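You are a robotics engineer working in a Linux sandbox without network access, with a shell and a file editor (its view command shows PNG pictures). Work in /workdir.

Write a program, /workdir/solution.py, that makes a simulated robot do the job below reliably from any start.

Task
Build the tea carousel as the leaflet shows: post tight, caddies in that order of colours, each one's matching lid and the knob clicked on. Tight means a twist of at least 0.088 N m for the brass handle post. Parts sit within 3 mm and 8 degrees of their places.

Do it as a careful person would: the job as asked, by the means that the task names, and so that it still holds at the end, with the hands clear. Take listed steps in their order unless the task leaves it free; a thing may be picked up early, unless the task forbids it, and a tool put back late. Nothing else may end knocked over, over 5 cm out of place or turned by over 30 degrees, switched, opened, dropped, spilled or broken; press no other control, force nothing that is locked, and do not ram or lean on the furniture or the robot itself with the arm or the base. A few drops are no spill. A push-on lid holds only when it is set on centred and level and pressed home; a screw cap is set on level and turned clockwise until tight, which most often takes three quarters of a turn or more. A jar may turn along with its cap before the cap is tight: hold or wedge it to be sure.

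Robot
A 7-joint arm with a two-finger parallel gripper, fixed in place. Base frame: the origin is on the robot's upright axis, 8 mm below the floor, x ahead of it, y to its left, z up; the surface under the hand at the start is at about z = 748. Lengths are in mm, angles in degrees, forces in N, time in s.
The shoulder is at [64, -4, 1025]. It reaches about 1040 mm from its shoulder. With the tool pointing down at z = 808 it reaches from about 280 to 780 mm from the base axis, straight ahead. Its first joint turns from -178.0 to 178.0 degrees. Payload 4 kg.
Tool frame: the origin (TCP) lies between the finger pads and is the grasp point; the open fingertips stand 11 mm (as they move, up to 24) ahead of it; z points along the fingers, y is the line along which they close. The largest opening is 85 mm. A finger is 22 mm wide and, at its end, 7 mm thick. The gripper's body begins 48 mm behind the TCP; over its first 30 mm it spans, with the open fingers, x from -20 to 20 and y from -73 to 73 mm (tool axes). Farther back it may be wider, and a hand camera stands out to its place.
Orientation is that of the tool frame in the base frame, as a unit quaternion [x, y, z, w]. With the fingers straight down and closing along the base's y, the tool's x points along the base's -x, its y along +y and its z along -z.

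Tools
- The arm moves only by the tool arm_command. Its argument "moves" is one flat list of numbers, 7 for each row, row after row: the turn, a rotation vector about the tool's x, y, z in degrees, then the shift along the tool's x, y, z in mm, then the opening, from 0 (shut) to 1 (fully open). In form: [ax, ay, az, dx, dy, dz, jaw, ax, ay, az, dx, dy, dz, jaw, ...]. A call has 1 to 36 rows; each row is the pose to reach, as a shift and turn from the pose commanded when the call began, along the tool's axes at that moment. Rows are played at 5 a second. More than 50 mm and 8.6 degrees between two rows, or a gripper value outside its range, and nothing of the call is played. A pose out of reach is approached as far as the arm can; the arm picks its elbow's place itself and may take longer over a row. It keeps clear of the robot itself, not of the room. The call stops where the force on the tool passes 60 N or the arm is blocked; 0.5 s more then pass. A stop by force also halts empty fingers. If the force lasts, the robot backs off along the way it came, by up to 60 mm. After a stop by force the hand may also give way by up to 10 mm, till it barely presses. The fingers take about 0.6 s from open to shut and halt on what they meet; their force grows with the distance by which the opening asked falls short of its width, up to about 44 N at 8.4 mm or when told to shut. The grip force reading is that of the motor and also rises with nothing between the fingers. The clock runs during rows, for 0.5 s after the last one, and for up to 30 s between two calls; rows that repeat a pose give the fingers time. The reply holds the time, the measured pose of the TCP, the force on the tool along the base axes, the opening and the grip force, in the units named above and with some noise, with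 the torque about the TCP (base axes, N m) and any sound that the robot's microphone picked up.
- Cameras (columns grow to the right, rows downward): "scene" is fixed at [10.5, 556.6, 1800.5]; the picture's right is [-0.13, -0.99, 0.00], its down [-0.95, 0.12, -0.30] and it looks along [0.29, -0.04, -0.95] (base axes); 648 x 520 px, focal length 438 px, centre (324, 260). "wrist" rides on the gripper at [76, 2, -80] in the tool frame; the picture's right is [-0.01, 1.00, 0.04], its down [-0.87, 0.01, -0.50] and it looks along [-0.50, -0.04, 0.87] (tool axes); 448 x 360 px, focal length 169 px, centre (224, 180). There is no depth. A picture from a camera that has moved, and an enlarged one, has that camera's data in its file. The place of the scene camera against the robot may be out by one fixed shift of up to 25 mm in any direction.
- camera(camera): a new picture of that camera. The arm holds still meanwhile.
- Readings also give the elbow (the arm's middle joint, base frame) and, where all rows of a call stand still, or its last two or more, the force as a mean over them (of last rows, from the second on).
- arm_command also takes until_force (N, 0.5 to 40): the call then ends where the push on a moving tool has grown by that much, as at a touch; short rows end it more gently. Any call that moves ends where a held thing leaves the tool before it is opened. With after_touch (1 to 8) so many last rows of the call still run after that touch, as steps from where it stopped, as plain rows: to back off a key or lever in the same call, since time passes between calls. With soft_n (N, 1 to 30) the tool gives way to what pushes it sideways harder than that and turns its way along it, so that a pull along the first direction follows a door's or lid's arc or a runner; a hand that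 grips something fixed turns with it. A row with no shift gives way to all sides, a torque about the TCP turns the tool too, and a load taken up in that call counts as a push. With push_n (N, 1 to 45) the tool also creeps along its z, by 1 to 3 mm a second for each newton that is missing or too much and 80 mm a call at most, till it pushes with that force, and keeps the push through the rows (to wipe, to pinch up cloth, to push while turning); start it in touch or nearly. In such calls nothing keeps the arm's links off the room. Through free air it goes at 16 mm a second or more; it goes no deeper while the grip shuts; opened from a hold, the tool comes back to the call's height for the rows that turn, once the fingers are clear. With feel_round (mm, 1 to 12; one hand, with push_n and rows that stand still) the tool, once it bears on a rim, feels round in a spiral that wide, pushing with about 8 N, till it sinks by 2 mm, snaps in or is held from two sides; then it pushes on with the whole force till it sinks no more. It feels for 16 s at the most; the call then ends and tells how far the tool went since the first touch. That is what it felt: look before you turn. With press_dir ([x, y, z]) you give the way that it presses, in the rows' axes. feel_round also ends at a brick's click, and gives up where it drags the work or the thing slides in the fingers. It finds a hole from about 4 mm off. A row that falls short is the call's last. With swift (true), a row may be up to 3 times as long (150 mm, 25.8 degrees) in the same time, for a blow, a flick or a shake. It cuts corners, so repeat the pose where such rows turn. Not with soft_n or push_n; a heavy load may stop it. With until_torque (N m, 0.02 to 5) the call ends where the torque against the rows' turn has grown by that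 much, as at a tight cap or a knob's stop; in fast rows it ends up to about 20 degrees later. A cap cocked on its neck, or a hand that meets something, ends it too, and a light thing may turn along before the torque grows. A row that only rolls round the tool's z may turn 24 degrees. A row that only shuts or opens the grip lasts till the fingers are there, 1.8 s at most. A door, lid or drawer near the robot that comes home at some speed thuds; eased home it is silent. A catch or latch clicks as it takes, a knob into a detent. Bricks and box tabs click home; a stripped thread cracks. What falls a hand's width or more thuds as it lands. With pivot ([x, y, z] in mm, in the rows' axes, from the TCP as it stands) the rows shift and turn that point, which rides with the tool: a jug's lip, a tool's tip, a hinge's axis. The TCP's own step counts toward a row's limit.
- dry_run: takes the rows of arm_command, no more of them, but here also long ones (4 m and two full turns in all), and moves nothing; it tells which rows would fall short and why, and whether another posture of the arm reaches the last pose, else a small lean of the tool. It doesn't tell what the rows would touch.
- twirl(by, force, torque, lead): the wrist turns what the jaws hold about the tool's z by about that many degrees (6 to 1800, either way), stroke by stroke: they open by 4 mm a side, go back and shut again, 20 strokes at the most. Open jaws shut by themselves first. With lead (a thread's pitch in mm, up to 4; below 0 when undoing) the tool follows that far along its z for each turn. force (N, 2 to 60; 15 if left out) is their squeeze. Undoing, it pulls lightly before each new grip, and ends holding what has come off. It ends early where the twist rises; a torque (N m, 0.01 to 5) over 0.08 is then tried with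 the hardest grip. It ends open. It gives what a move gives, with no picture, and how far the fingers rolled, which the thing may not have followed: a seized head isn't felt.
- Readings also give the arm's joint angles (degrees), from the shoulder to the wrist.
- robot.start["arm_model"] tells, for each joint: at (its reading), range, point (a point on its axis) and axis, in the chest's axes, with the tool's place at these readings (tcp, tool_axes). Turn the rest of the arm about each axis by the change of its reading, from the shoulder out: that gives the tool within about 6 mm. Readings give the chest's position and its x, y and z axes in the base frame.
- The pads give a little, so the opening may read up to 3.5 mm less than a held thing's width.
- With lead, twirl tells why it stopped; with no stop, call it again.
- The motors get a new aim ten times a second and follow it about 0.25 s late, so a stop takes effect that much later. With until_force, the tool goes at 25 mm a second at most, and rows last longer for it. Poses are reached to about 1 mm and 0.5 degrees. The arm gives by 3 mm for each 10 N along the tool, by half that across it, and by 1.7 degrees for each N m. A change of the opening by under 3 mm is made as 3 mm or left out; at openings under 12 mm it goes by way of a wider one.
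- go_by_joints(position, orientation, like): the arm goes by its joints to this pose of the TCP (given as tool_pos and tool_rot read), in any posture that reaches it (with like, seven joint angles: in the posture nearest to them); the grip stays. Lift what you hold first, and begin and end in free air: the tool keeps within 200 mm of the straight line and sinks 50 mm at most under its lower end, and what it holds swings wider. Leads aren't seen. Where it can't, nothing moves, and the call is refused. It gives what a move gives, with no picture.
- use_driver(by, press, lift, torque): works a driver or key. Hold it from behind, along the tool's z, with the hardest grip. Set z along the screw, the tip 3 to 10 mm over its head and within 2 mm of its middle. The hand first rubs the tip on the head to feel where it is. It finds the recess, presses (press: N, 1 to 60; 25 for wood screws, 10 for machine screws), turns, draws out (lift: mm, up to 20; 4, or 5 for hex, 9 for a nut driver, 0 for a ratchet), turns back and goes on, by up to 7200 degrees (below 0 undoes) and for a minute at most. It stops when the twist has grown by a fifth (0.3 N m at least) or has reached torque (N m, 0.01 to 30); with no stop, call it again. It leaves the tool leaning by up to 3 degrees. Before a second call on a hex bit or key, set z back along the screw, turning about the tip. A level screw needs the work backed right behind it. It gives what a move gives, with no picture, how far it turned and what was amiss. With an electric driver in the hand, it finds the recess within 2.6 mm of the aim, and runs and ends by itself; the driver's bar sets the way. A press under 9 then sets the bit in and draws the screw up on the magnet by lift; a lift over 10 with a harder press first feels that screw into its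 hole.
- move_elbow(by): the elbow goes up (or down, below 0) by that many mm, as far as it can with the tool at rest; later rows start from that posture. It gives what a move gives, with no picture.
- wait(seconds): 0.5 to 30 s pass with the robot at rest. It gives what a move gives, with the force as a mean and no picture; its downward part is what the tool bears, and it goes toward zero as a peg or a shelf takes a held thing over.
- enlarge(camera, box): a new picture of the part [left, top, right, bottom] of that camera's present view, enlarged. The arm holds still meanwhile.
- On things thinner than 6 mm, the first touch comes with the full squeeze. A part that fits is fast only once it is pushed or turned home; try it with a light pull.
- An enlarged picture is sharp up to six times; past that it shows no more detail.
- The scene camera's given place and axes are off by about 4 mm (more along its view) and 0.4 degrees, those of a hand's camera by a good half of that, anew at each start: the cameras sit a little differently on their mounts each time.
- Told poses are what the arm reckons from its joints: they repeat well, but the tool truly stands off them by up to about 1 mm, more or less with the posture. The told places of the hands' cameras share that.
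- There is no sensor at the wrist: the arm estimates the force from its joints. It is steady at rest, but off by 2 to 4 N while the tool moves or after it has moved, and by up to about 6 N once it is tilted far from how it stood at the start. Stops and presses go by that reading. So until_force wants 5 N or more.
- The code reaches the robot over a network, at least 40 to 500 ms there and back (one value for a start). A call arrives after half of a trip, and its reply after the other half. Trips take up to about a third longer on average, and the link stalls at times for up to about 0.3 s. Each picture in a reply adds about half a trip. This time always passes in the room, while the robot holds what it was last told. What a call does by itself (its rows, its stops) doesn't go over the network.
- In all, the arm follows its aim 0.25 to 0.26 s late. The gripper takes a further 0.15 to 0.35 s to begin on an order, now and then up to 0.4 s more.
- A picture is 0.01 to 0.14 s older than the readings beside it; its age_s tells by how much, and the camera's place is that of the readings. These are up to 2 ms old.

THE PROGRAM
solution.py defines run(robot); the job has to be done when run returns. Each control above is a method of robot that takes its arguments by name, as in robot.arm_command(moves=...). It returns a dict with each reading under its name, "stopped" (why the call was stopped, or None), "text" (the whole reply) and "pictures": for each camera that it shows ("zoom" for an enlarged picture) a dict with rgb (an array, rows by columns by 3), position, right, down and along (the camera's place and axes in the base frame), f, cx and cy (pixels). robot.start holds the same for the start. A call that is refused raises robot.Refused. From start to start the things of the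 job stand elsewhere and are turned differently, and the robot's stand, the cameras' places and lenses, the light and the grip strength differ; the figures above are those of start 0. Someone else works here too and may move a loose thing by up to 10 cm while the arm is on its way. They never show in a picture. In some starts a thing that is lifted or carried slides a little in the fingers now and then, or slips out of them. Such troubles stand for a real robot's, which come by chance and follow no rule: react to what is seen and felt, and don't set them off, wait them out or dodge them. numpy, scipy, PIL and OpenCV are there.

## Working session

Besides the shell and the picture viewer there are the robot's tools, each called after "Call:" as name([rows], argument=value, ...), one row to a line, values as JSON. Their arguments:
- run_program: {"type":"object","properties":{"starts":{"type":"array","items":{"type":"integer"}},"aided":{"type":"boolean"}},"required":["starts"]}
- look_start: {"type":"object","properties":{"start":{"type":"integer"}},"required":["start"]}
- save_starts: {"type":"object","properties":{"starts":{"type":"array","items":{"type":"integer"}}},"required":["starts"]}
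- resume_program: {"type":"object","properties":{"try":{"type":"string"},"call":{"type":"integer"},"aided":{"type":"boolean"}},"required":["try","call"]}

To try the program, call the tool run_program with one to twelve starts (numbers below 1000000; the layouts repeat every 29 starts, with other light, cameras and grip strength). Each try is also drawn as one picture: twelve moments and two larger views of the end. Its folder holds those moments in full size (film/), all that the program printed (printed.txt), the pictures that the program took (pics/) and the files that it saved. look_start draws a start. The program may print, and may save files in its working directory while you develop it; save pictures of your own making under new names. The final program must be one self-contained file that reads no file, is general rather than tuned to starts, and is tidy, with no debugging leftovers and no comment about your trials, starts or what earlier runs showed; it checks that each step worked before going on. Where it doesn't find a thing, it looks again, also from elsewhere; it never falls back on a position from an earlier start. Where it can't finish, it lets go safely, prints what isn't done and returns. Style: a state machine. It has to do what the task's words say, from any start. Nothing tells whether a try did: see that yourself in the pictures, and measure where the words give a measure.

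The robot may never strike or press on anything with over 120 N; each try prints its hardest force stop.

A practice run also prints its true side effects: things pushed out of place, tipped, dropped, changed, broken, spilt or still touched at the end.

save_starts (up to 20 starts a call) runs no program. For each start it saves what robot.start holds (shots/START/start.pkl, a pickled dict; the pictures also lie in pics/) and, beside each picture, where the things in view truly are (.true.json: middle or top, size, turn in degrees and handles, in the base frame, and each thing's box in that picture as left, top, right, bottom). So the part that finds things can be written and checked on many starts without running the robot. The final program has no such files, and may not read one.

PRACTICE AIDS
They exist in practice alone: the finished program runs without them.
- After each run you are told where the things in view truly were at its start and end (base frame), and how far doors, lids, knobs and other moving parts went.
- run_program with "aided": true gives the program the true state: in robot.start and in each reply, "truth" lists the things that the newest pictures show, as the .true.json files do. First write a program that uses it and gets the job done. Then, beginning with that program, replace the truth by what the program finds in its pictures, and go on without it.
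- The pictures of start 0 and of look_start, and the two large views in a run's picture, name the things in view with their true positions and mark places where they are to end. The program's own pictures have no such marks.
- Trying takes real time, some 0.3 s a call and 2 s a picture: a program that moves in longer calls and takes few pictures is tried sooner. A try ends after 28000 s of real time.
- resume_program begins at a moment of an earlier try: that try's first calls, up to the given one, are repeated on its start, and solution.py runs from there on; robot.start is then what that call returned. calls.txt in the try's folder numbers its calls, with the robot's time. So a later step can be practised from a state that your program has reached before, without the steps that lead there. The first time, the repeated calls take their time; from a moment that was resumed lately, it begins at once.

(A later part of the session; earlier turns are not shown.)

```bash
cd /workdir && cat src/g_bench.py; cat tmp/pm.py; cat exp/full.py exp/dev.py build.py; ls exp runs/061_start2003/pics | tr '\n' ' '
```

```text
# ---------------------------------------------------------------- what is known of the bench

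TOLD_LEVEL = 748.0
BOARD_THICKNESS = 9.0


@lru_cache(maxsize=None)
def hand_points(opening):
    """Points spread over the hand's outside, in the tool frame."""
    clouds = []
    for low, high in hand_boxes(opening):
        step = np.clip(np.max(high - low) / 8, 4.5, 12.0)
        points = np.array(list(product(*[np.linspace(a, b, int((b - a) / step) + 2) for a, b in zip(low, high)])))
        points = points[np.any(np.isclose(points, low) | np.isclose(points, high), 1)]
        if high[2] - low[2] > 150:  # the wrist is round
            points[:, :2] *= np.minimum(1, high[0] / (np.hypot(*points[:, :2].T) + 1e-6))[:, None]
        clouds.append(points)
    return np.vstack(clouds)


class Bench:
    """Where things are, as last seen, and how much room they leave."""

    NEAR = 30.0

    def __init__(self):
        self.level = TOLD_LEVEL  # of the board on which the foot stands; measured before anything is touched
        self.parts = {}
        self.kit = ["foot"]  # the names of all parts, in the order of mounting
        self.mounted = ["foot"]
        self.leaflet = None
        self.clutter = None
        self.board = np.zeros((0, 3))  # places known to lie on the board
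        self.blocked = []  # places where something unseen was felt

    def add(self, part):
        self.parts[part.name] = part

    def others(self, *names):
        return [part for name, part in self.parts.items() if name not in names]

    def loose(self):
        return self.others(*self.mounted)

    def beside(self, level):
        """All parts but the mounted ones on which a thing at this level may lie."""
        return [part for part in self.others() if part.name not in self.mounted or part.lowest > level - 5]

    def clashes(self, part):
        """Whether the part cannot be there, for the others that are."""
        fixed = [other for other in self.others() if other.name in self.mounted]
        return (any(overlap(part, other) for other in self.loose())
                or any(other.distance(part.hull()).min() < -3.5 for other in fixed)
                or any(length(other.middle - part.middle) < 8 for other in fixed if other.kind in RIDERS)
                or self.leaflet.distance(part.middle) < min(part.radius, part.height / 2) - 5)

    def bears(self, part):
        """Whether the part rests on the bench or on other parts, neither sunk into it nor in the air."""
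        height = part.lowest - self.level
        return height > -BOARD_THICKNESS - 10 and (height < 15 or self.gaps(part.hull()).min() < 8)

    def missing(self, kind):
        """The colours, with their paints, in which no part of this kind is known."""
        unknown = set(self.kit) - set(self.parts)
        return {colour: paint for colour, paint in paints_of(kind).items() if f"{colour} {kind}".strip() in unknown}

    def admit(self, new):
        """Notes a part that was found, and shares out the colours anew: each occurs once in each kind."""
        if not self.missing(new.kind) or self.clashes(new) or not self.bears(new):
            return
        old = [part for part in self.loose() if part.kind == new.kind and part.shade]
        paints, colours = paints_of(new.kind), [part.colour for part in old] + list(self.missing(new.kind))
        costs = np.array([[mismatch(part.shade, [paints[colour]]) - mismatch(part.shade, paints.values())
                           for colour in colours] for part in (*old, new)])
        chosen = linear_sum_assignment(costs)
        if costs[chosen].max() < 1.5:
            for part in old:
                del self.parts[part.name]
            for part, index in zip((*old, new), chosen[1]):
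                self.add(replace(part, colour=colours[index]))
            self.note_board(new)

    def around(self, part):
        """The parts that may hide some of this one."""
        return [other for other in self.others(part.name)
                if length(flat(other.middle - part.middle)) < other.extent + part.extent + 70]

    def note_board(self, part):
        if part.tilt < 4 and abs(part.pose.p[2] - self.level) < 0.4 * BOARD_THICKNESS:
            reach = {"foot": 0.9, "turntable": 0.6}.get(part.kind, 0.0) * part.radius
            self.board = np.vstack([self.board, part.pose.p + compass(np.arange(8) * 45.0) * reach])

    def inside_board(self, points):
        """How far these points lie within the stretch that is known to be the board; below 0 outside it."""
        outline = cv2.convexHull(np.float32(self.board[:, :2]))
        return np.array([cv2.pointPolygonTest(outline, (x, y), True) for x, y, _ in points])

    def gaps(self, points, but=()):
        """The least distance of these points from each thing that is near them."""
        gaps = [self.leaflet.distance(points).min() - 2.0] if self.leaflet else []
        for part in self.others(*but):
            offsets = points - part.middle
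            near = points[np.einsum("ij,ij->i", offsets, offsets) < (part.extent + self.NEAR) ** 2]
            if len(near):
                gaps.append(part.distance(near).min())
        return np.array([gap for gap in gaps if gap < self.NEAR] + [self.NEAR])

    def crowding(self, tool, opening, but=()):
        """0 where the hand has much room to come down to this pose, infinite where it would touch something."""
        points = tool.outward(hand_points(round(opening)))
        low = points[points[:, 2] < self.level + 190]
        gaps = self.gaps(np.vstack([points, low[::2] + UP * 12, low[1::2] + UP * 30]), but)
        if gaps.min() < 1.0:
            return np.inf
        if self.clutter and len(low):
            gaps = np.append(gaps, np.clip(self.clutter.distance(low).min(), 2.5, self.NEAR))
        return float(np.sum(6 / gaps - 6 / self.NEAR))

    def out_from_under(self, part):
        """The level shift after which the turntable no longer hangs over the part."""
        table = self.parts["turntable"] if "turntable" in self.mounted else None
        if table is None or part.lowest > table.lowest:
            return np.zeros(3)
        nearest = np.linalg.norm((part.hull() - table.pose.p)[:, :2], axis=1).min()
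        return unit(flat(part.middle - table.pose.p)) * max(0.0, table.radius + 3 - nearest)

    def free_spots(self, part, shoulder, site):
        """Places on the board where the part can wait, clear of the carousel's site; the best come first."""
        places = grid(flat(site) + UP * self.level, 400, 8).reshape(-1, 3)
        places = places[self.inside_board(places) > 6]
        things = [thing for thing in (*self.others(part.name), self.leaflet, self.clutter) if thing]
        room = np.linalg.norm((places - site)[:, :2], axis=1) - SHAPES["turntable"].radius * part.size - 4
        room = reduce(np.minimum, [thing.distance(places + UP * 4) for thing in things], room) - part.extent
        merit = np.minimum(room, 40) - 0.3 * np.maximum(np.linalg.norm((places - shoulder)[:, :2], axis=1) - 660, 0)
        spots = []
        for index in np.argsort(-merit):
            if len(spots) == 6:
                break
            if room[index] > -6 and all(length(flat(places[index] - spot)) > 35 for spot in spots + self.blocked):
                spots.append(places[index])
        return spots


@dataclass
class Joint:
    """How a part sits on the one below it: at this height of that one, after sliding on for this length."""
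    base: str
    height: float
    entry: float
    proud: float = 0.0  # how much higher it rests until it is screwed or pressed home


JOINTS = {"bearing": Joint("foot", 18.0, 68.0), "turntable": Joint("foot", 27.0, 59.0),
          "post": Joint("turntable", 45.5, 13.5, 3.2), "knob": Joint("post", 70.0, 10.0, 1.5),
          "caddy": Joint("turntable", 8.0, 14.0), "lid": Joint("caddy", 50.0, 10.0, 1.5)}
JOINTS["tin"] = JOINTS["caddy"]
RIDERS = ("caddy", "lid", "tin")


def kind_of(name):
    return name.split()[-1]


class Carousel:
    """The leaflet's steps, and the places of the parts that are mounted or next to be."""

    def __init__(self, bench, colours):
        self.bench, self.colours, self.mounted = bench, colours, bench.mounted
        bench.kit = ["foot", "bearing", "turntable", "post", "knob",
                     *(f"{colour} {kind}" for kind in ("caddy", "lid") for colour in colours)]

    @property
    def anchor(self):
        """The part by which the whole is followed in pictures."""
        return self.bench.parts["turntable" if "turntable" in self.mounted else "foot"]

    def base(self, name):
        kind = kind_of(name)
        return self.bench.parts[name.replace("lid", "caddy") if kind == "lid" else JOINTS[kind].base]

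    def seat(self, name, base=None):
        """The named part in its place."""
        base, (colour, _, kind) = base or self.base(name), name.rpartition(" ")
        place = Pose(UP * JOINTS[kind].height * base.size, np.eye(3))
        if kind in ("caddy", "tin"):
            place = place.shifted([RING_CIRCLE * base.size, 0, 0]).turned(-UP * 60 * self.colours.index(colour), 0)
        return Part(kind, base.pose @ place, base.size, colour)

    def follow(self, anchor):
        """Moves all that is mounted, or lies on the turntable, along with the anchor."""
        old, anchor = self.anchor, anchor.at(Pose(anchor.pose.p, turn(swing(anchor.axis, UP)) @ anchor.pose.R))
        for part in self.bench.loose():
            if part.lowest > old.lowest and length(flat(part.middle - old.middle)) < old.radius:
                self.bench.add(part.at(anchor.pose @ old.pose.inverse() @ part.pose))
        self.bench.add(anchor)
        if anchor.kind == "turntable":
            self.bench.add(Part("foot", anchor.pose.raised(-JOINTS["turntable"].height * anchor.size), anchor.size))
        for name in self.mounted[1:]:
            if name != "turntable":
                self.bench.add(self.seat(name))

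    def spin(self, angle):
        self.follow(self.anchor.at(self.anchor.pose.turned(UP * angle, self.anchor.pose.p)))

    def riders(self):
        return [self.bench.parts[name] for name in self.mounted if kind_of(name) in RIDERS]

    def unite(self, colour):
        """Counts a caddy and its lid as one part from now on; gives its name."""
        caddy, lid, tin = (f"{colour} {kind}" for kind in RIDERS)
        for names in (self.bench.kit, self.mounted):
            names[:] = [tin if name == caddy else name for name in names if name != lid]
        del self.bench.parts[caddy], self.bench.parts[lid]
        self.bench.add(self.seat(tin))
        return tin

import sys,glob,os
from PIL import Image, ImageDraw
run=sys.argv[1]; a,b=int(sys.argv[2]),int(sys.argv[3]); cols=int(sys.argv[4]) if len(sys.argv)>4 else 6
import json
fs=[]
for n in range(a,b+1):
    f=f'runs/{run}/pics/{n:03d}_zoom.png'
    if os.path.exists(f):
        j=json.load(open(f[:-4]+'.json'))
        if j['position'][2]<1500: fs.append((n,f))
W=1500//cols; H=int(W*0.8)
m=Image.new('RGB',(W*cols,H*((len(fs)+cols-1)//cols)))
for k,(n,f) in enumerate(fs):
    i=Image.open(f).convert('RGB'); i.thumbnail((W,H),Image.LANCZOS); ImageDraw.Draw(i).text((3,3),str(n),fill=(255,255,0))
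    m.paste(i,((k%cols)*W,(k//cols)*H))
m.save('tmp/a.png'); print(len(fs),m.size)
def _pk(p): return (p.kind,p.pose.p,p.pose.R,p.size,p.colour,p.quality)
def _d(p): return f'{p.name} {p.pose.p.round(1).tolist()} t{p.tilt:.1f} q{p.quality:.2f} e{evidence(p):.0f}'
def run(robot):
    robot=Spy(robot); say=robot.say; J=Job(robot); dump=[]; t0=time.time()
    pic=HandCamera.picture
    def picture(s,*a): v=pic(s,*a); v.n=robot.n; return v
    HandCamera.picture=picture
    def note(what,g,view,res,extra=None):
        dump.append(dict(what=what,n=view.n,guess=_pk(g),res=res and _pk(res),error=J.eye.error,white=view.white,level=J.bench.level,bench=[_pk(p) for p in J.bench.others()],held=J.hand.load and _pk(J.hand.held),extra=extra))
    def truth(p):
        c=[(length(np.array(t['centre'])-p.middle),n,t) for n,t in robot.truth.items()]
        if not c: return ''
        d,n,t=min(c,key=lambda x:x[0]); return f"| {n} {(p.middle-t['centre']).round(1).tolist()} t{t['tilt']}" if d<40 else '| nothing'
    idf=Lookout.identify
    def identify(s,g,view): r=idf(s,g,view); note('id',g,view,r); say('id',view.n,f'g{g.quality:.2f} t{g.tilt:.0f} ->',_d(r),'d',round(length(r.middle-g.middle),1),truth(r)); return r
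    Lookout.identify=identify
    rf=Lookout.refit
    def refit(s,g,view,*a):
        try: r=rf(s,g,view,*a)
        except Setback: note('refit',g,view,None,a); say('refit',view.n,'FAILED',g.name); raise
        note('refit',g,view,r,a); say('refit',view.n,_d(r),'d',(r.pose.p-g.pose.p).round(1).tolist(),truth(r)); return r
    Lookout.refit=refit
    fo=Lookout.follow
    def follow(s,c):
        a=c.anchor; fo(s,c); b=c.anchor; say('follow',robot.n,_d(b),'d',(b.pose.p-a.pose.p).round(1).tolist(),'spin',round(wrap(azimuth(b.pose.R[:,0])-azimuth(a.pose.R[:,0])),1),truth(b))
    Lookout.follow=follow
    tr=Planner.transfer
    def transfer(s,*a,**k): r=tr(s,*a,**k); say('plan',round(r[0],1),r[1] and (r[1].family[1:],round(lean_of(r[1].tool)),round(r[1].opening))); return r
    Planner.transfer=transfer
    for st in State:
        if st is State.END: continue
        def wrap_(st=st,f=getattr(J,st.name.lower())):
            def g():
                say('STATE',st.name,J.name,'n',robot.n,'t',robot.last['t'],'real',round(time.time()-t0))
                if DEV_STOP(J,st) and st not in (State.RETIRE,State.REPORT): return State.RETIRE
                try: return f()
                except Setback as e: say('SETBACK',st.name,J.name,e); raise
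                except Exception: say('SETBACK EXC',traceback.format_exc()); raise
            return g
        setattr(J,st.name.lower(),wrap_())
    try: J.run()
    except Exception: traceback.print_exc(); say(traceback.format_exc())
    finally: pickle.dump(dump,open('dump.pkl','wb')); say('END real',round(time.time()-t0))
def DEV_STOP(J,st): return sum(v for k,v in J.tries.items() if isinstance(k,str))>=12

import json, pickle, time, traceback
DEV_MODEL={'at': [46.62, 15.32, -1.07, 87.85, 0.19, 76.88, 132.27], 'range': [[-175.0, 175.0], [-126.0, 126.0], [-175.0, 175.0], [2.0, 145.0], [-175.0, 175.0], [-117.0, 117.0], [-175.0, 175.0]], 'point': [[60.0, 0.0, -128.4], [63.9, -3.7, 0.0], [106.7, 32.3, 202.9], [140.2, 77.0, 405.8], [272.0, 231.5, 358.4], [341.2, 307.9, 334.2], [340.8, 308.1, 166.8]], 'axis': [[0.0, 0.0, 1.0], [-0.7269, 0.6868, 0.0], [-0.1815, -0.1921, -0.9645], [-0.7391, 0.6735, 0.005], [-0.655, -0.7205, 0.2278], [-0.7397, 0.673, 0.0018], [0.0019, -0.0006, 1.0]], 'slides': [False, False, False, False, False, False, False], 'tcp': [340.5, 308.2, 24.7], 'tool_axes': [[-1.0, 0.0005, 0.0019], [0.0005, 1.0, 0.0006], [-0.0019, 0.0006, -1.0]]}
class Spy:
    """dev only: logs every call"""
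    def __init__(s, robot):
        s.r=robot; s.start=robot.start; s.Refused=robot.Refused; s.n=0; s.log=open('log.txt','w'); s.last=robot.start; s.meta={}
        s.start.setdefault('arm_model',DEV_MODEL); s.truth={}; s.note(s.start)
    def note(s,r):
        for t in r.get('truth',[]) or []: s.truth[t['name']]=t
    def say(s,*a):
        print('#',*a,file=s.log,flush=True)
    def __getattr__(s,name):
        f=getattr(s.r,name)
        def g(**k):
            try: r=f(**k)
            except s.Refused as e:
                s.n+=1; print(s.n,name,'REFUSED',e,file=s.log,flush=True); raise
            s.n+=1; s.note(r)
            kk={a:(len(b)//7 if a=='moves' else (np.round(b,2).tolist() if not isinstance(b,(str,bool)) else b)) for a,b in k.items()}
            if 'tool_pos' in r:
                s.last=r
                extra=[l for l in r['text'].split('\n') if l.split(':')[0] not in ('t','tool_pos','tool_rot','force','mean force','moment','gripper_width','gripper_force','joint angles','elbow','chest position','chest axes',"joints allow a turn about the tool's z of")]
                print(s.n,name[:5],kk,'t',r['t'],'p',r['tool_pos'],'F',r.get('mean force',r['force']),'M',r['moment'],'w',r['gripper_width'],r['gripper_force'],'q',[round(q) for q in r['joint angles']],extra or '',file=s.log,flush=True)
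            elif r['pictures']:
                s.meta[s.n]=dict(cam=k['camera'],pos=s.last['tool_pos'],rot=s.last['tool_rot'],w=s.last['gripper_width'],truth=r.get('truth'))
                json.dump(s.meta,open('meta.json','w'))
                print(s.n,name,kk,file=s.log,flush=True)
            else: print(s.n,name,kk,r['text'],file=s.log,flush=True)
            return r
        return g
import sys,glob,re
parts=[open(f).read().strip('\n') for f in sorted(glob.glob('/workdir/src/*.py'))]
if len(sys.argv)>1:
    parts+= [open('/workdir/exp/dev.py').read()]+[open(f).read() for f in sys.argv[1:]]
open('/workdir/solution.py','w').write('\n\n\n'.join(parts).rstrip()+'\n')
exp: dev.py e1.py e2.py e3.py e4.py e5.py e6.py e7.py full.py h.py lids.py rings.py s1.py settle.py state.py stop1.py stop3.py stop4.py stuck.py toend.py x58.py x73.py  runs/061_start2003/pics: 000_scene.json 000_scene.png 000_wrist.json 000_wrist.png 001_wrist.json 001_wrist.png 005_scene.json 005_scene.png 006_zoom.json 006_zoom.png 007_zoom.json 007_zoom.png 008_zoom.json 008_zoom.png 009_zoom.json 009_zoom.png 010_zoom.json 010_zoom.png 011_zoom.json 011_zoom.png 012_zoom.json 012_zoom.png 013_zoom.json 013_zoom.png 014_zoom.json 014_zoom.png 019_zoom.json 019_zoom.png 021_zoom.json 021_zoom.png 024_zoom.json 024_zoom.png 026_zoom.json 026_zoom.png 029_zoom.json 029_zoom.png 031_zoom.json 031_zoom.png 034_zoom.json 034_zoom.png 037_zoom.json 037_zoom.png 039_zoom.json 039_zoom.png 043_zoom.json 043_zoom.png 047_zoom.json 047_zoom.png 051_zoom.json 051_zoom.png 054_zoom.json 054_zoom.png 058_zoom.json 058_zoom.png 060_zoom.json 060_zoom.png 063_zoom.json 063_zoom.png 065_zoom.json 065_zoom.png 068_zoom.json 068_zoom.png 070_zoom.json 070_zoom.png 073_zoom.json 073_zoom.png 075_zoom.json 075_zoom.png 078_zoom.json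 078_zoom.png 080_zoom.json 080_zoom.png 083_scene.json 083_scene.png 084_zoom.json 084_zoom.png 085_zoom.json 085_zoom.png 086_zoom.json 086_zoom.png 087_zoom.json 087_zoom.png 088_zoom.json 088_zoom.png 089_zoom.json 089_zoom.png 090_zoom.json 090_zoom.png 091_zoom.json 091_zoom.png 092_zoom.json 092_zoom.png 097_zoom.json 097_zoom.png 103_zoom.json 103_zoom.png 107_zoom.json 107_zoom.png 134_zoom.json 134_zoom.png 141_zoom.json 141_zoom.png 152_zoom.json 152_zoom.png 160_zoom.json 160_zoom.png 168_zoom.json 168_zoom.png 174_zoom.json 174_zoom.png 181_zoom.json 181_zoom.png 
```

```bash
cd /workdir && python3 tmp/pm.py 061_start2003 97 181 4; cat src/j_look.py
```

```text
10 (1500, 900)

# ---------------------------------------------------------------- looking round

USUAL, SURE, LIKELY, CREDIBLE = 0.63, 0.5, 0.43, 0.3  # qualities of a close fit
TILTS = {"foot": [0], "turntable": [0], "bearing": [0, 16, 42], "post": [95, 84, 105, 0],
         "knob": [0, 18, 75, 95, 120, 180, 48], "caddy": [0, 18, 90, 42, 65, 180], "lid": [0, 17, 180, 90, 42],
         "tin": [0, 18, 90, 42, 65]}
LOOKALIKES = ("caddy", "tin", "lid", "bearing", "knob")
NEAREST = 285.0  # from the shoulder's axis; nearer than that is the robot's own stand
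SIZES = np.arange(0.82, 1.21, 0.02)


def evidence(part):
    """The length of the edges that a picture bears out, less what chance would give."""
    return (part.quality - 0.25) * part.outline_seen


def try_fit(part, view, others, shift, lean, spin=0.0, more_views=()):
    """Like fit, but a part that is out of sight comes back with no quality."""
    try:
        return fit(part, [view, *more_views], shift, lean, spin, others)
    except Setback:
        return replace(part, quality=0.0, outline_seen=1e4)


def marble_white(foot, view):
    return np.percentile(sample(view.rgb, view.project(foot.skin(view))), 65, axis=0)


class Lookout:
    """Finds things roughly in the scene camera's picture and closely with the wrist camera."""

    # For measuring the kit: heading, lean sideways, distance, and how far off the picture's middle the foot is seen.
    ROUND = ((90, 0, 360, 0.45), (90, 30, 240, 0.15), (0, 15, 420, 0), (0, 0, 190, 0), (-90, 0, 360, -0.45),
             (-90, 30, 240, -0.15))

    def __init__(self, hand, eye):
        self.hand, self.eye, self.arm, self.bench, self.planner = hand, eye, hand.arm, hand.bench, hand.planner
        self.scene = View.of(self.arm.robot.start["pictures"]["scene"])
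        self.scene_error, self.scene_white = np.zeros(3), None
        self.middle = self.scene.ground(self.scene.centre, self.bench.level)
        self.size = 1.0
        self.elusive = set()  # the kinds that a thorough search has missed; less is asked of their pictures

    def overview(self):
        """Swings the arm out of the scene camera's sight, takes a fine picture, and swings back."""
        arm, robot, ahead = self.arm, self.arm.robot, self.arm.bearing(self.middle)

        def folded(bearing):
            return Pose(flat(arm.shoulder) + compass(bearing) * 285 + UP * (self.bench.level + 345),
                        attitude(bearing + 90))

        def hindrance(bearing):
            eye, tool = self.scene.pose.p, folded(bearing).p
            joints = [tool, tool + UP * arm.hand / 2, tool + UP * arm.hand]
            off_bench = min(angle_between(joint - eye, self.middle - eye) for joint in joints)
            return (ahead - bearing) / 20 - min(off_bench, 30)

        aside = min(ahead - np.array([90, 125, 160]), key=hindrance)
        way = np.linspace(arm.bearing(arm.pose.p), aside, round((ahead - aside) / 30) + 1)[1:]
        arm.move(arm.within_reach(arm.pose.at_height(max(arm.pose.p[2], self.bench.level + 240))), *map(folded, way))
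        whole = robot.camera(camera="scene")["pictures"]["scene"]
        rows, columns = np.array(whole["rgb"].shape[:2]) / 3
        boxes = [[float(v) for v in (i * columns, j * rows, (i + 1) * columns, (j + 1) * rows)]
                 for j in range(3) for i in range(3)]
        tiles = [robot.enlarge(camera="scene", box=box)["pictures"]["zoom"] for box in boxes]
        arm.move(*map(folded, np.linspace(aside, ahead - 45, 4)[1:]))
        self.scene = View.of(stitch(whole, tiles, 3), self.scene_white)
        self.scene.pose = self.scene.pose.shifted(self.scene_error)

    def look_at(self, part, margin, shunned=()):
        tool = self.planner.viewpoint(part, shunned)
        if tool is None:
            return None
        self.hand.travel(tool, FULL_OPENING, strict=False)
        return self.eye.picture(part.hull(), margin)

    def searches(self, thorough):
        """The scene camera's picture to search in; if thorough, then the wrist camera's, of carousel and bench."""
        leaflet, ahead = self.bench.leaflet, self.arm.bearing(self.middle)
        screens = [replace(leaflet, pose=leaflet.pose.shifted(leaflet.pose.R[:, 1] * 75))] if leaflet else []

        def on_bench(view, place, reach):
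            search = Search(view, place, reach, screens)
            search.open &= np.linalg.norm((search.places - self.arm.shoulder)[..., :2], axis=2) > NEAREST
            return search

        middle = flat(self.middle) + UP * (self.bench.level - BOARD_THICKNESS / 2)
        yield on_bench(self.scene, middle, 560)
        if not thorough:
            return
        foot, sights = self.bench.parts.get("foot"), []
        for view in (self.look_at(foot, 50, sights) for _ in range(2) if foot):
            if view:
                sights.append(view.pose.R[:, 2])
                for height in (42, 95) if "turntable" in self.bench.mounted else (18,):
                    yield Search(view, foot.on_axis(height), 105)
        for radius, arc in ((r, 180 * k) for r, most in ((560, 2), (390, 2), (730, 3)) for k in range(-most, most + 1)):
            place = flat(self.arm.shoulder) + compass(ahead + np.degrees(arc / radius)) * radius + UP * middle[2]
            view = self.look_at(Part("plate", Pose(place, np.eye(3)), 1.5), 25)
            if view:
                yield on_bench(view, place, 140)

    def feet(self, search, level):
        """Likely poses of the foot while its size is unknown, best first."""
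        models = [Part("foot", Pose(UP * (level - search.places[0, 0, 2]), np.eye(3)), size) for size in SIZES]
        fits = [try_fit(guess, search.view, (), (2, 2, 4), 0.5)
                for guess in search.guesses(models, paints_of("foot"))[:3]]
        return sorted((foot for foot in fits if foot.quality > 0.25), key=lambda foot: -foot.quality)

    def measure_kit(self, thorough):
        """Finds the foot, and from views round it the kit's size and the errors of both cameras."""
        self.overview()
        rough = next((foot for search in self.searches(thorough) for foot in self.feet(search, self.bench.level)), None)
        if rough is None:
            raise Setback("the foot is not in sight")
        foot, shots = rough, []
        for heading, lean, distance, off in self.ROUND:
            heading += self.arm.bearing(foot.pose.p)
            R = attitude(heading, np.cross(compass(heading), UP) * lean)
            sight = self.eye.told.p + distance * unit([-0.27, off, 1])
            self.arm.move(self.arm.within_reach(Pose(foot.on_axis(30) - R @ sight, R)), opening=FULL_OPENING)
            doubt = 25 if shots else 60
            view = self.eye.picture(foot.hull(), doubt)
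            view.white = marble_white(foot, view)
            found = self.feet(Search(view, flat(foot.pose.p) + UP * self.bench.level, doubt), self.bench.level)
            if not found:
                raise Setback("the foot is not where it was seen")
            foot = found[0]
            shots.append((self.arm.pose, view, foot))
        foot, _ = self.eye.calibrate(shots)
        for tool, view, _ in shots:
            view.pose = self.eye.place(tool)
        shots = [(tool, view, fit(foot, [view], 0.7, 0.2)) for tool, view, _ in shots]
        foot, disagreement = self.eye.calibrate(shots)
        seen = max((try_fit(foot.at(foot.pose.shifted([x, y, 0])), self.scene, (), (8, 8, 20), 0.3)
                    for x, y in product((-15, 0, 15), repeat=2)), key=evidence)
        seen = try_fit(seen, self.scene, (), (3, 3, 12), 0.3)
        if disagreement > 0.6 or (seen.quality < 0.25 and not thorough):
            raise Setback("the views of the foot disagree")
        self.eye.white = np.median([marble_white(foot, view) for _, view, _ in shots], 0)
        self.eye.gain = float(np.clip(USUAL / np.mean([fitted.quality for _, _, fitted in shots]), 1.0, 1.5))
        if seen.quality >= 0.25:
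            self.scene_error, self.scene_white = foot.pose.p - seen.pose.p, marble_white(seen, self.scene)
            self.scene.pose, self.scene.white = self.scene.pose.shifted(self.scene_error), self.scene_white
        self.middle, self.size, self.bench.level = foot.pose.p, foot.size, float(foot.pose.p[2])
        self.bench.add(foot)
        self.bench.note_board(foot)

    def leaflet_views(self):
        yield self.scene
        out = compass(self.arm.bearing(self.middle))
        for sideways, height in ((0, 230), (-90, 210), (90, 210)):
            tool = Pose(self.middle + np.cross(UP, out) * sideways + UP * height,
                        attitude(azimuth(out), np.cross(out, UP) * 35))
            self.hand.travel(tool, FULL_OPENING)
            yield self.eye.picture(self.bench.leaflet.hull() if self.bench.leaflet else self.middle + out * 250,
                                   20 if self.bench.leaflet else 300)

    def read_leaflet(self):
        for view in self.leaflet_views():
            self.bench.leaflet = self.bench.leaflet or Leaflet.find(view, self.middle - UP * BOARD_THICKNESS,
                                                                    self.arm.bearing(self.middle))
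            colours = self.bench.leaflet and self.bench.leaflet.read(view)
            if colours:
                return colours
        raise Setback("the leaflet cannot be read")

    def match(self, guess, view, shift, lean):
        """The part near this guess that the view bears out best, either way up, with its colour."""
        around = self.bench.around(guess)
        starts = [guess] if guess.kind in ("foot", "turntable", "bearing") else [guess, guess.flipped()]
        lean = min(lean, 1.5) if guess.radius > 50 else lean
        fits = [try_fit(try_fit(start, view, around, shift, lean, 4), view, around, 1, lean / 4, 1) for start in starts]
        part = max(fits, key=lambda found: evidence(found) - 25 * (found.tilt > 140))
        part, paint = painted(part, view, around)
        part.quality *= min(1.0, 0.5 + 2.5 * paint) * (part.colour in paints_of(part.kind))
        part.quality *= 1.2 if part.kind in self.elusive else 1.0
        return part

    def identify(self, guess, view):
        """The part that the view shows at about the guess's place: of its kind or a like one, however it lies."""
        part = self.match(guess, view, (2.5, 2.5, 4), 7)
        if part.quality > SURE and self.bench.bears(part):
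            return part
        level = max(guess.lowest, self.bench.level - BOARD_THICKNESS / 2)
        search, found = Search(view, flat(guess.middle) + UP * level, 36), [part]
        rivals = [kind for kind in LOOKALIKES if guess.kind in LOOKALIKES and self.bench.missing(kind)]
        for kind in sorted({guess.kind, *rivals}):
            for tilt in TILTS[kind]:
                models = postures(Part(kind, guess.pose, guess.size), [tilt])
                found += [self.match(other, view, (2, 2, 4), 8)
                          for other in search.guesses(models, paints_of(kind), self.bench.beside(level))[:1]]
        return max(found, key=evidence)

    def inspect(self, guess):
        """The part that close pictures show at the place of this guess, or None; a tilted one takes two pictures."""
        views = []
        while len(views) < 3:
            view = self.look_at(guess, 32, [earlier.pose.R[:, 2] for earlier in views])
            part = view and self.identify(guess, view)
            if part is None or part.quality < CREDIBLE:
                return None
            if evidence(part) > 2 * part.extent and (part.quality > LIKELY or part.kind not in LOOKALIKES):
                if part.quality > SURE and part.tilt < 4:
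                    return part
                if views and length(part.middle - guess.middle) < 7:
                    agreed = try_fit(part, view, self.bench.around(part), 2, 2, 0.5, views[-1:])
                    if agreed.quality > CREDIBLE:
                        return agreed
            views.append(view)
            guess = replace(part, colour=guess.colour)
        return part if part.quality > SURE and evidence(part) > 3 * part.extent else None

    def register(self, guess):
        """Inspects a guess and notes the part found there."""
        if not any(overlap(guess, other) for other in self.bench.loose()):
            part = self.inspect(replace(guess, colour=""))
            if part:
                self.bench.admit(part)

    def find_moved(self):
        """Looks again at the loose parts that the scene camera no longer shows in their places."""
        self.overview()
        moved = []
        for part in self.bench.loose():
            seen = try_fit(part, self.scene, self.bench.around(part), 2, 1, 1)
            if seen.quality < 0.25 or painted(seen, self.scene, self.bench.around(part))[1] < 0.1:
                moved.append(self.bench.parts.pop(part.name))
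        for part in moved:
            self.register(part)

    def find_missing(self, thorough):
        """Looks for the parts whose places are unknown: first as they mostly rest, then in other ways."""
        kinds, missing = ("turntable", "tin", "caddy", "lid", "bearing", "knob", "post", "foot"), self.bench.missing
        for search in self.searches(thorough):
            for rank, kind in product(range(max(map(len, TILTS.values()))), kinds):
                if missing(kind) and rank < len(TILTS[kind]):
                    models = postures(Part(kind, Pose(np.zeros(3), np.eye(3)), self.size), [TILTS[kind][rank]])
                    guesses = search.guesses(models, missing(kind), self.bench.beside(search.level))
                    least = (0.15 if kind == "post" else 0.33) * (0.7 if thorough else 1.0)
                    for guess in guesses[:len(missing(kind)) + 1 + thorough]:
                        if missing(kind) and guess.quality > least:
                            self.register(guess)
            if not any(map(missing, kinds)):
                break
        self.bench.clutter = Clutter(self.scene, self.middle - UP * BOARD_THICKNESS,
                                     [self.bench.leaflet, *self.bench.others()])

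    def refit(self, part, view, shift, lean, spin=0.0):
        """A part whose pose is about known, fitted to this view; the guess is widened once if that goes badly."""
        held = [self.hand.held] if self.hand.load and self.hand.load.name != part.name else []
        around = self.bench.around(part) + held
        found = try_fit(part, view, around, shift, lean, spin)
        if found.quality < SURE:
            wide = try_fit(part, view, around, 3 * np.array(shift), 3 * lean, 3 * spin)
            wide = try_fit(wide, view, around, shift, lean, spin)
            found = wide if wide.quality > found.quality + 0.04 else found
        if found.quality < CREDIBLE:
            raise Setback(f"the {part.name} is not where it was expected")
        return found

    def glance(self, part, shift, lean, spin=0.0):
        """Fits a part to a picture taken from where the hand is."""
        return self.refit(part, self.eye.picture(part.hull(), 12), shift, lean, spin)

    def find_held(self, also=()):
        """Sees how the held part sits in the fingers; gives the view, which shows these other parts too."""
        hand, tool = self.hand, self.arm.pose
        hand.check_hold()
        held = hand.held
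        view = self.eye.picture(np.vstack([held.hull(), held.hull() - UP * 20, *(part.hull() for part in also)]), 20)
        around = self.bench.around(held)
        if try_fit(held, view, around, 1.5, 2, 1).quality < SURE:
            pads = tool.outward([0, 0, fingertip(hand.load_width) - 6])
            starts = [held.at(held.pose.shifted(-hand.grip.way_out * slide).turned(tool.R[:, 1] * swung, pads))
                      for slide, swung in product(range(0, 36, 7), (0, -15, 15, -35, 35))]
            held = max((try_fit(start, view, around, 2.5, 6, 2) for start in starts), key=evidence)
        hand.held = self.refit(held, view, 1.5, 2, 1)
        return view

    def follow(self, carousel):
        """Brings the carousel's place and turn up to date, also where it has been pushed a good way."""
        anchor = carousel.anchor
        if self.fit_carousel(carousel):
            return
        search = Search(self.eye.picture(anchor.hull(), 110), anchor.pose.p, 120)
        rim = Part("foot" if anchor.kind == "foot" else "plate", Pose(np.zeros(3), np.eye(3)), anchor.size)
        place = search.places.reshape(-1, 3)[search.merit(rim, search.open).argmax()]
        carousel.follow(anchor.at(Pose(place, anchor.pose.R)))
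        if not self.fit_carousel(carousel):
            carousel.follow(anchor)
            raise Setback("the carousel is not where it was")

    def fit_carousel(self, carousel):
        """Fits the carousel to a close picture; tells whether that worked."""
        anchor = carousel.anchor
        view = self.look_at(anchor, 15)
        if view is None:
            return False
        fits = []
        for angle in (0, -20, 20) if anchor.kind == "turntable" else (0,):
            carousel.follow(anchor)
            carousel.spin(angle)
            for spread in (3.0, 0.7):
                carousel.follow(try_fit(carousel.anchor, view, self.bench.around(anchor), spread, 0.2, 2.5 * spread))
            fits.append(carousel.anchor)
            if carousel.anchor.quality > SURE:
                break
        best = max(fits, key=lambda found: found.quality)
        carousel.follow(best if best.quality > CREDIBLE else anchor)
        if best.quality > CREDIBLE and carousel.riders():
            self.tell_rings_apart(carousel, view)
        return best.quality > CREDIBLE

    def tell_rings_apart(self, carousel, view):
        """The rings are alike, so only the colours on them tell by which sixth the turntable is turned."""
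        merits = []
        for _ in range(6):
            merits.append(sum(likeness(view.colours(rider.skin(view, self.bench.around(rider))),
                                       [paints_of(rider.kind)[rider.colour]]).sum() for rider in carousel.riders()))
            carousel.spin(60)
        carousel.spin(60 * np.argmax(merits) * (max(merits) > 2 * merits[0] + 40))
```

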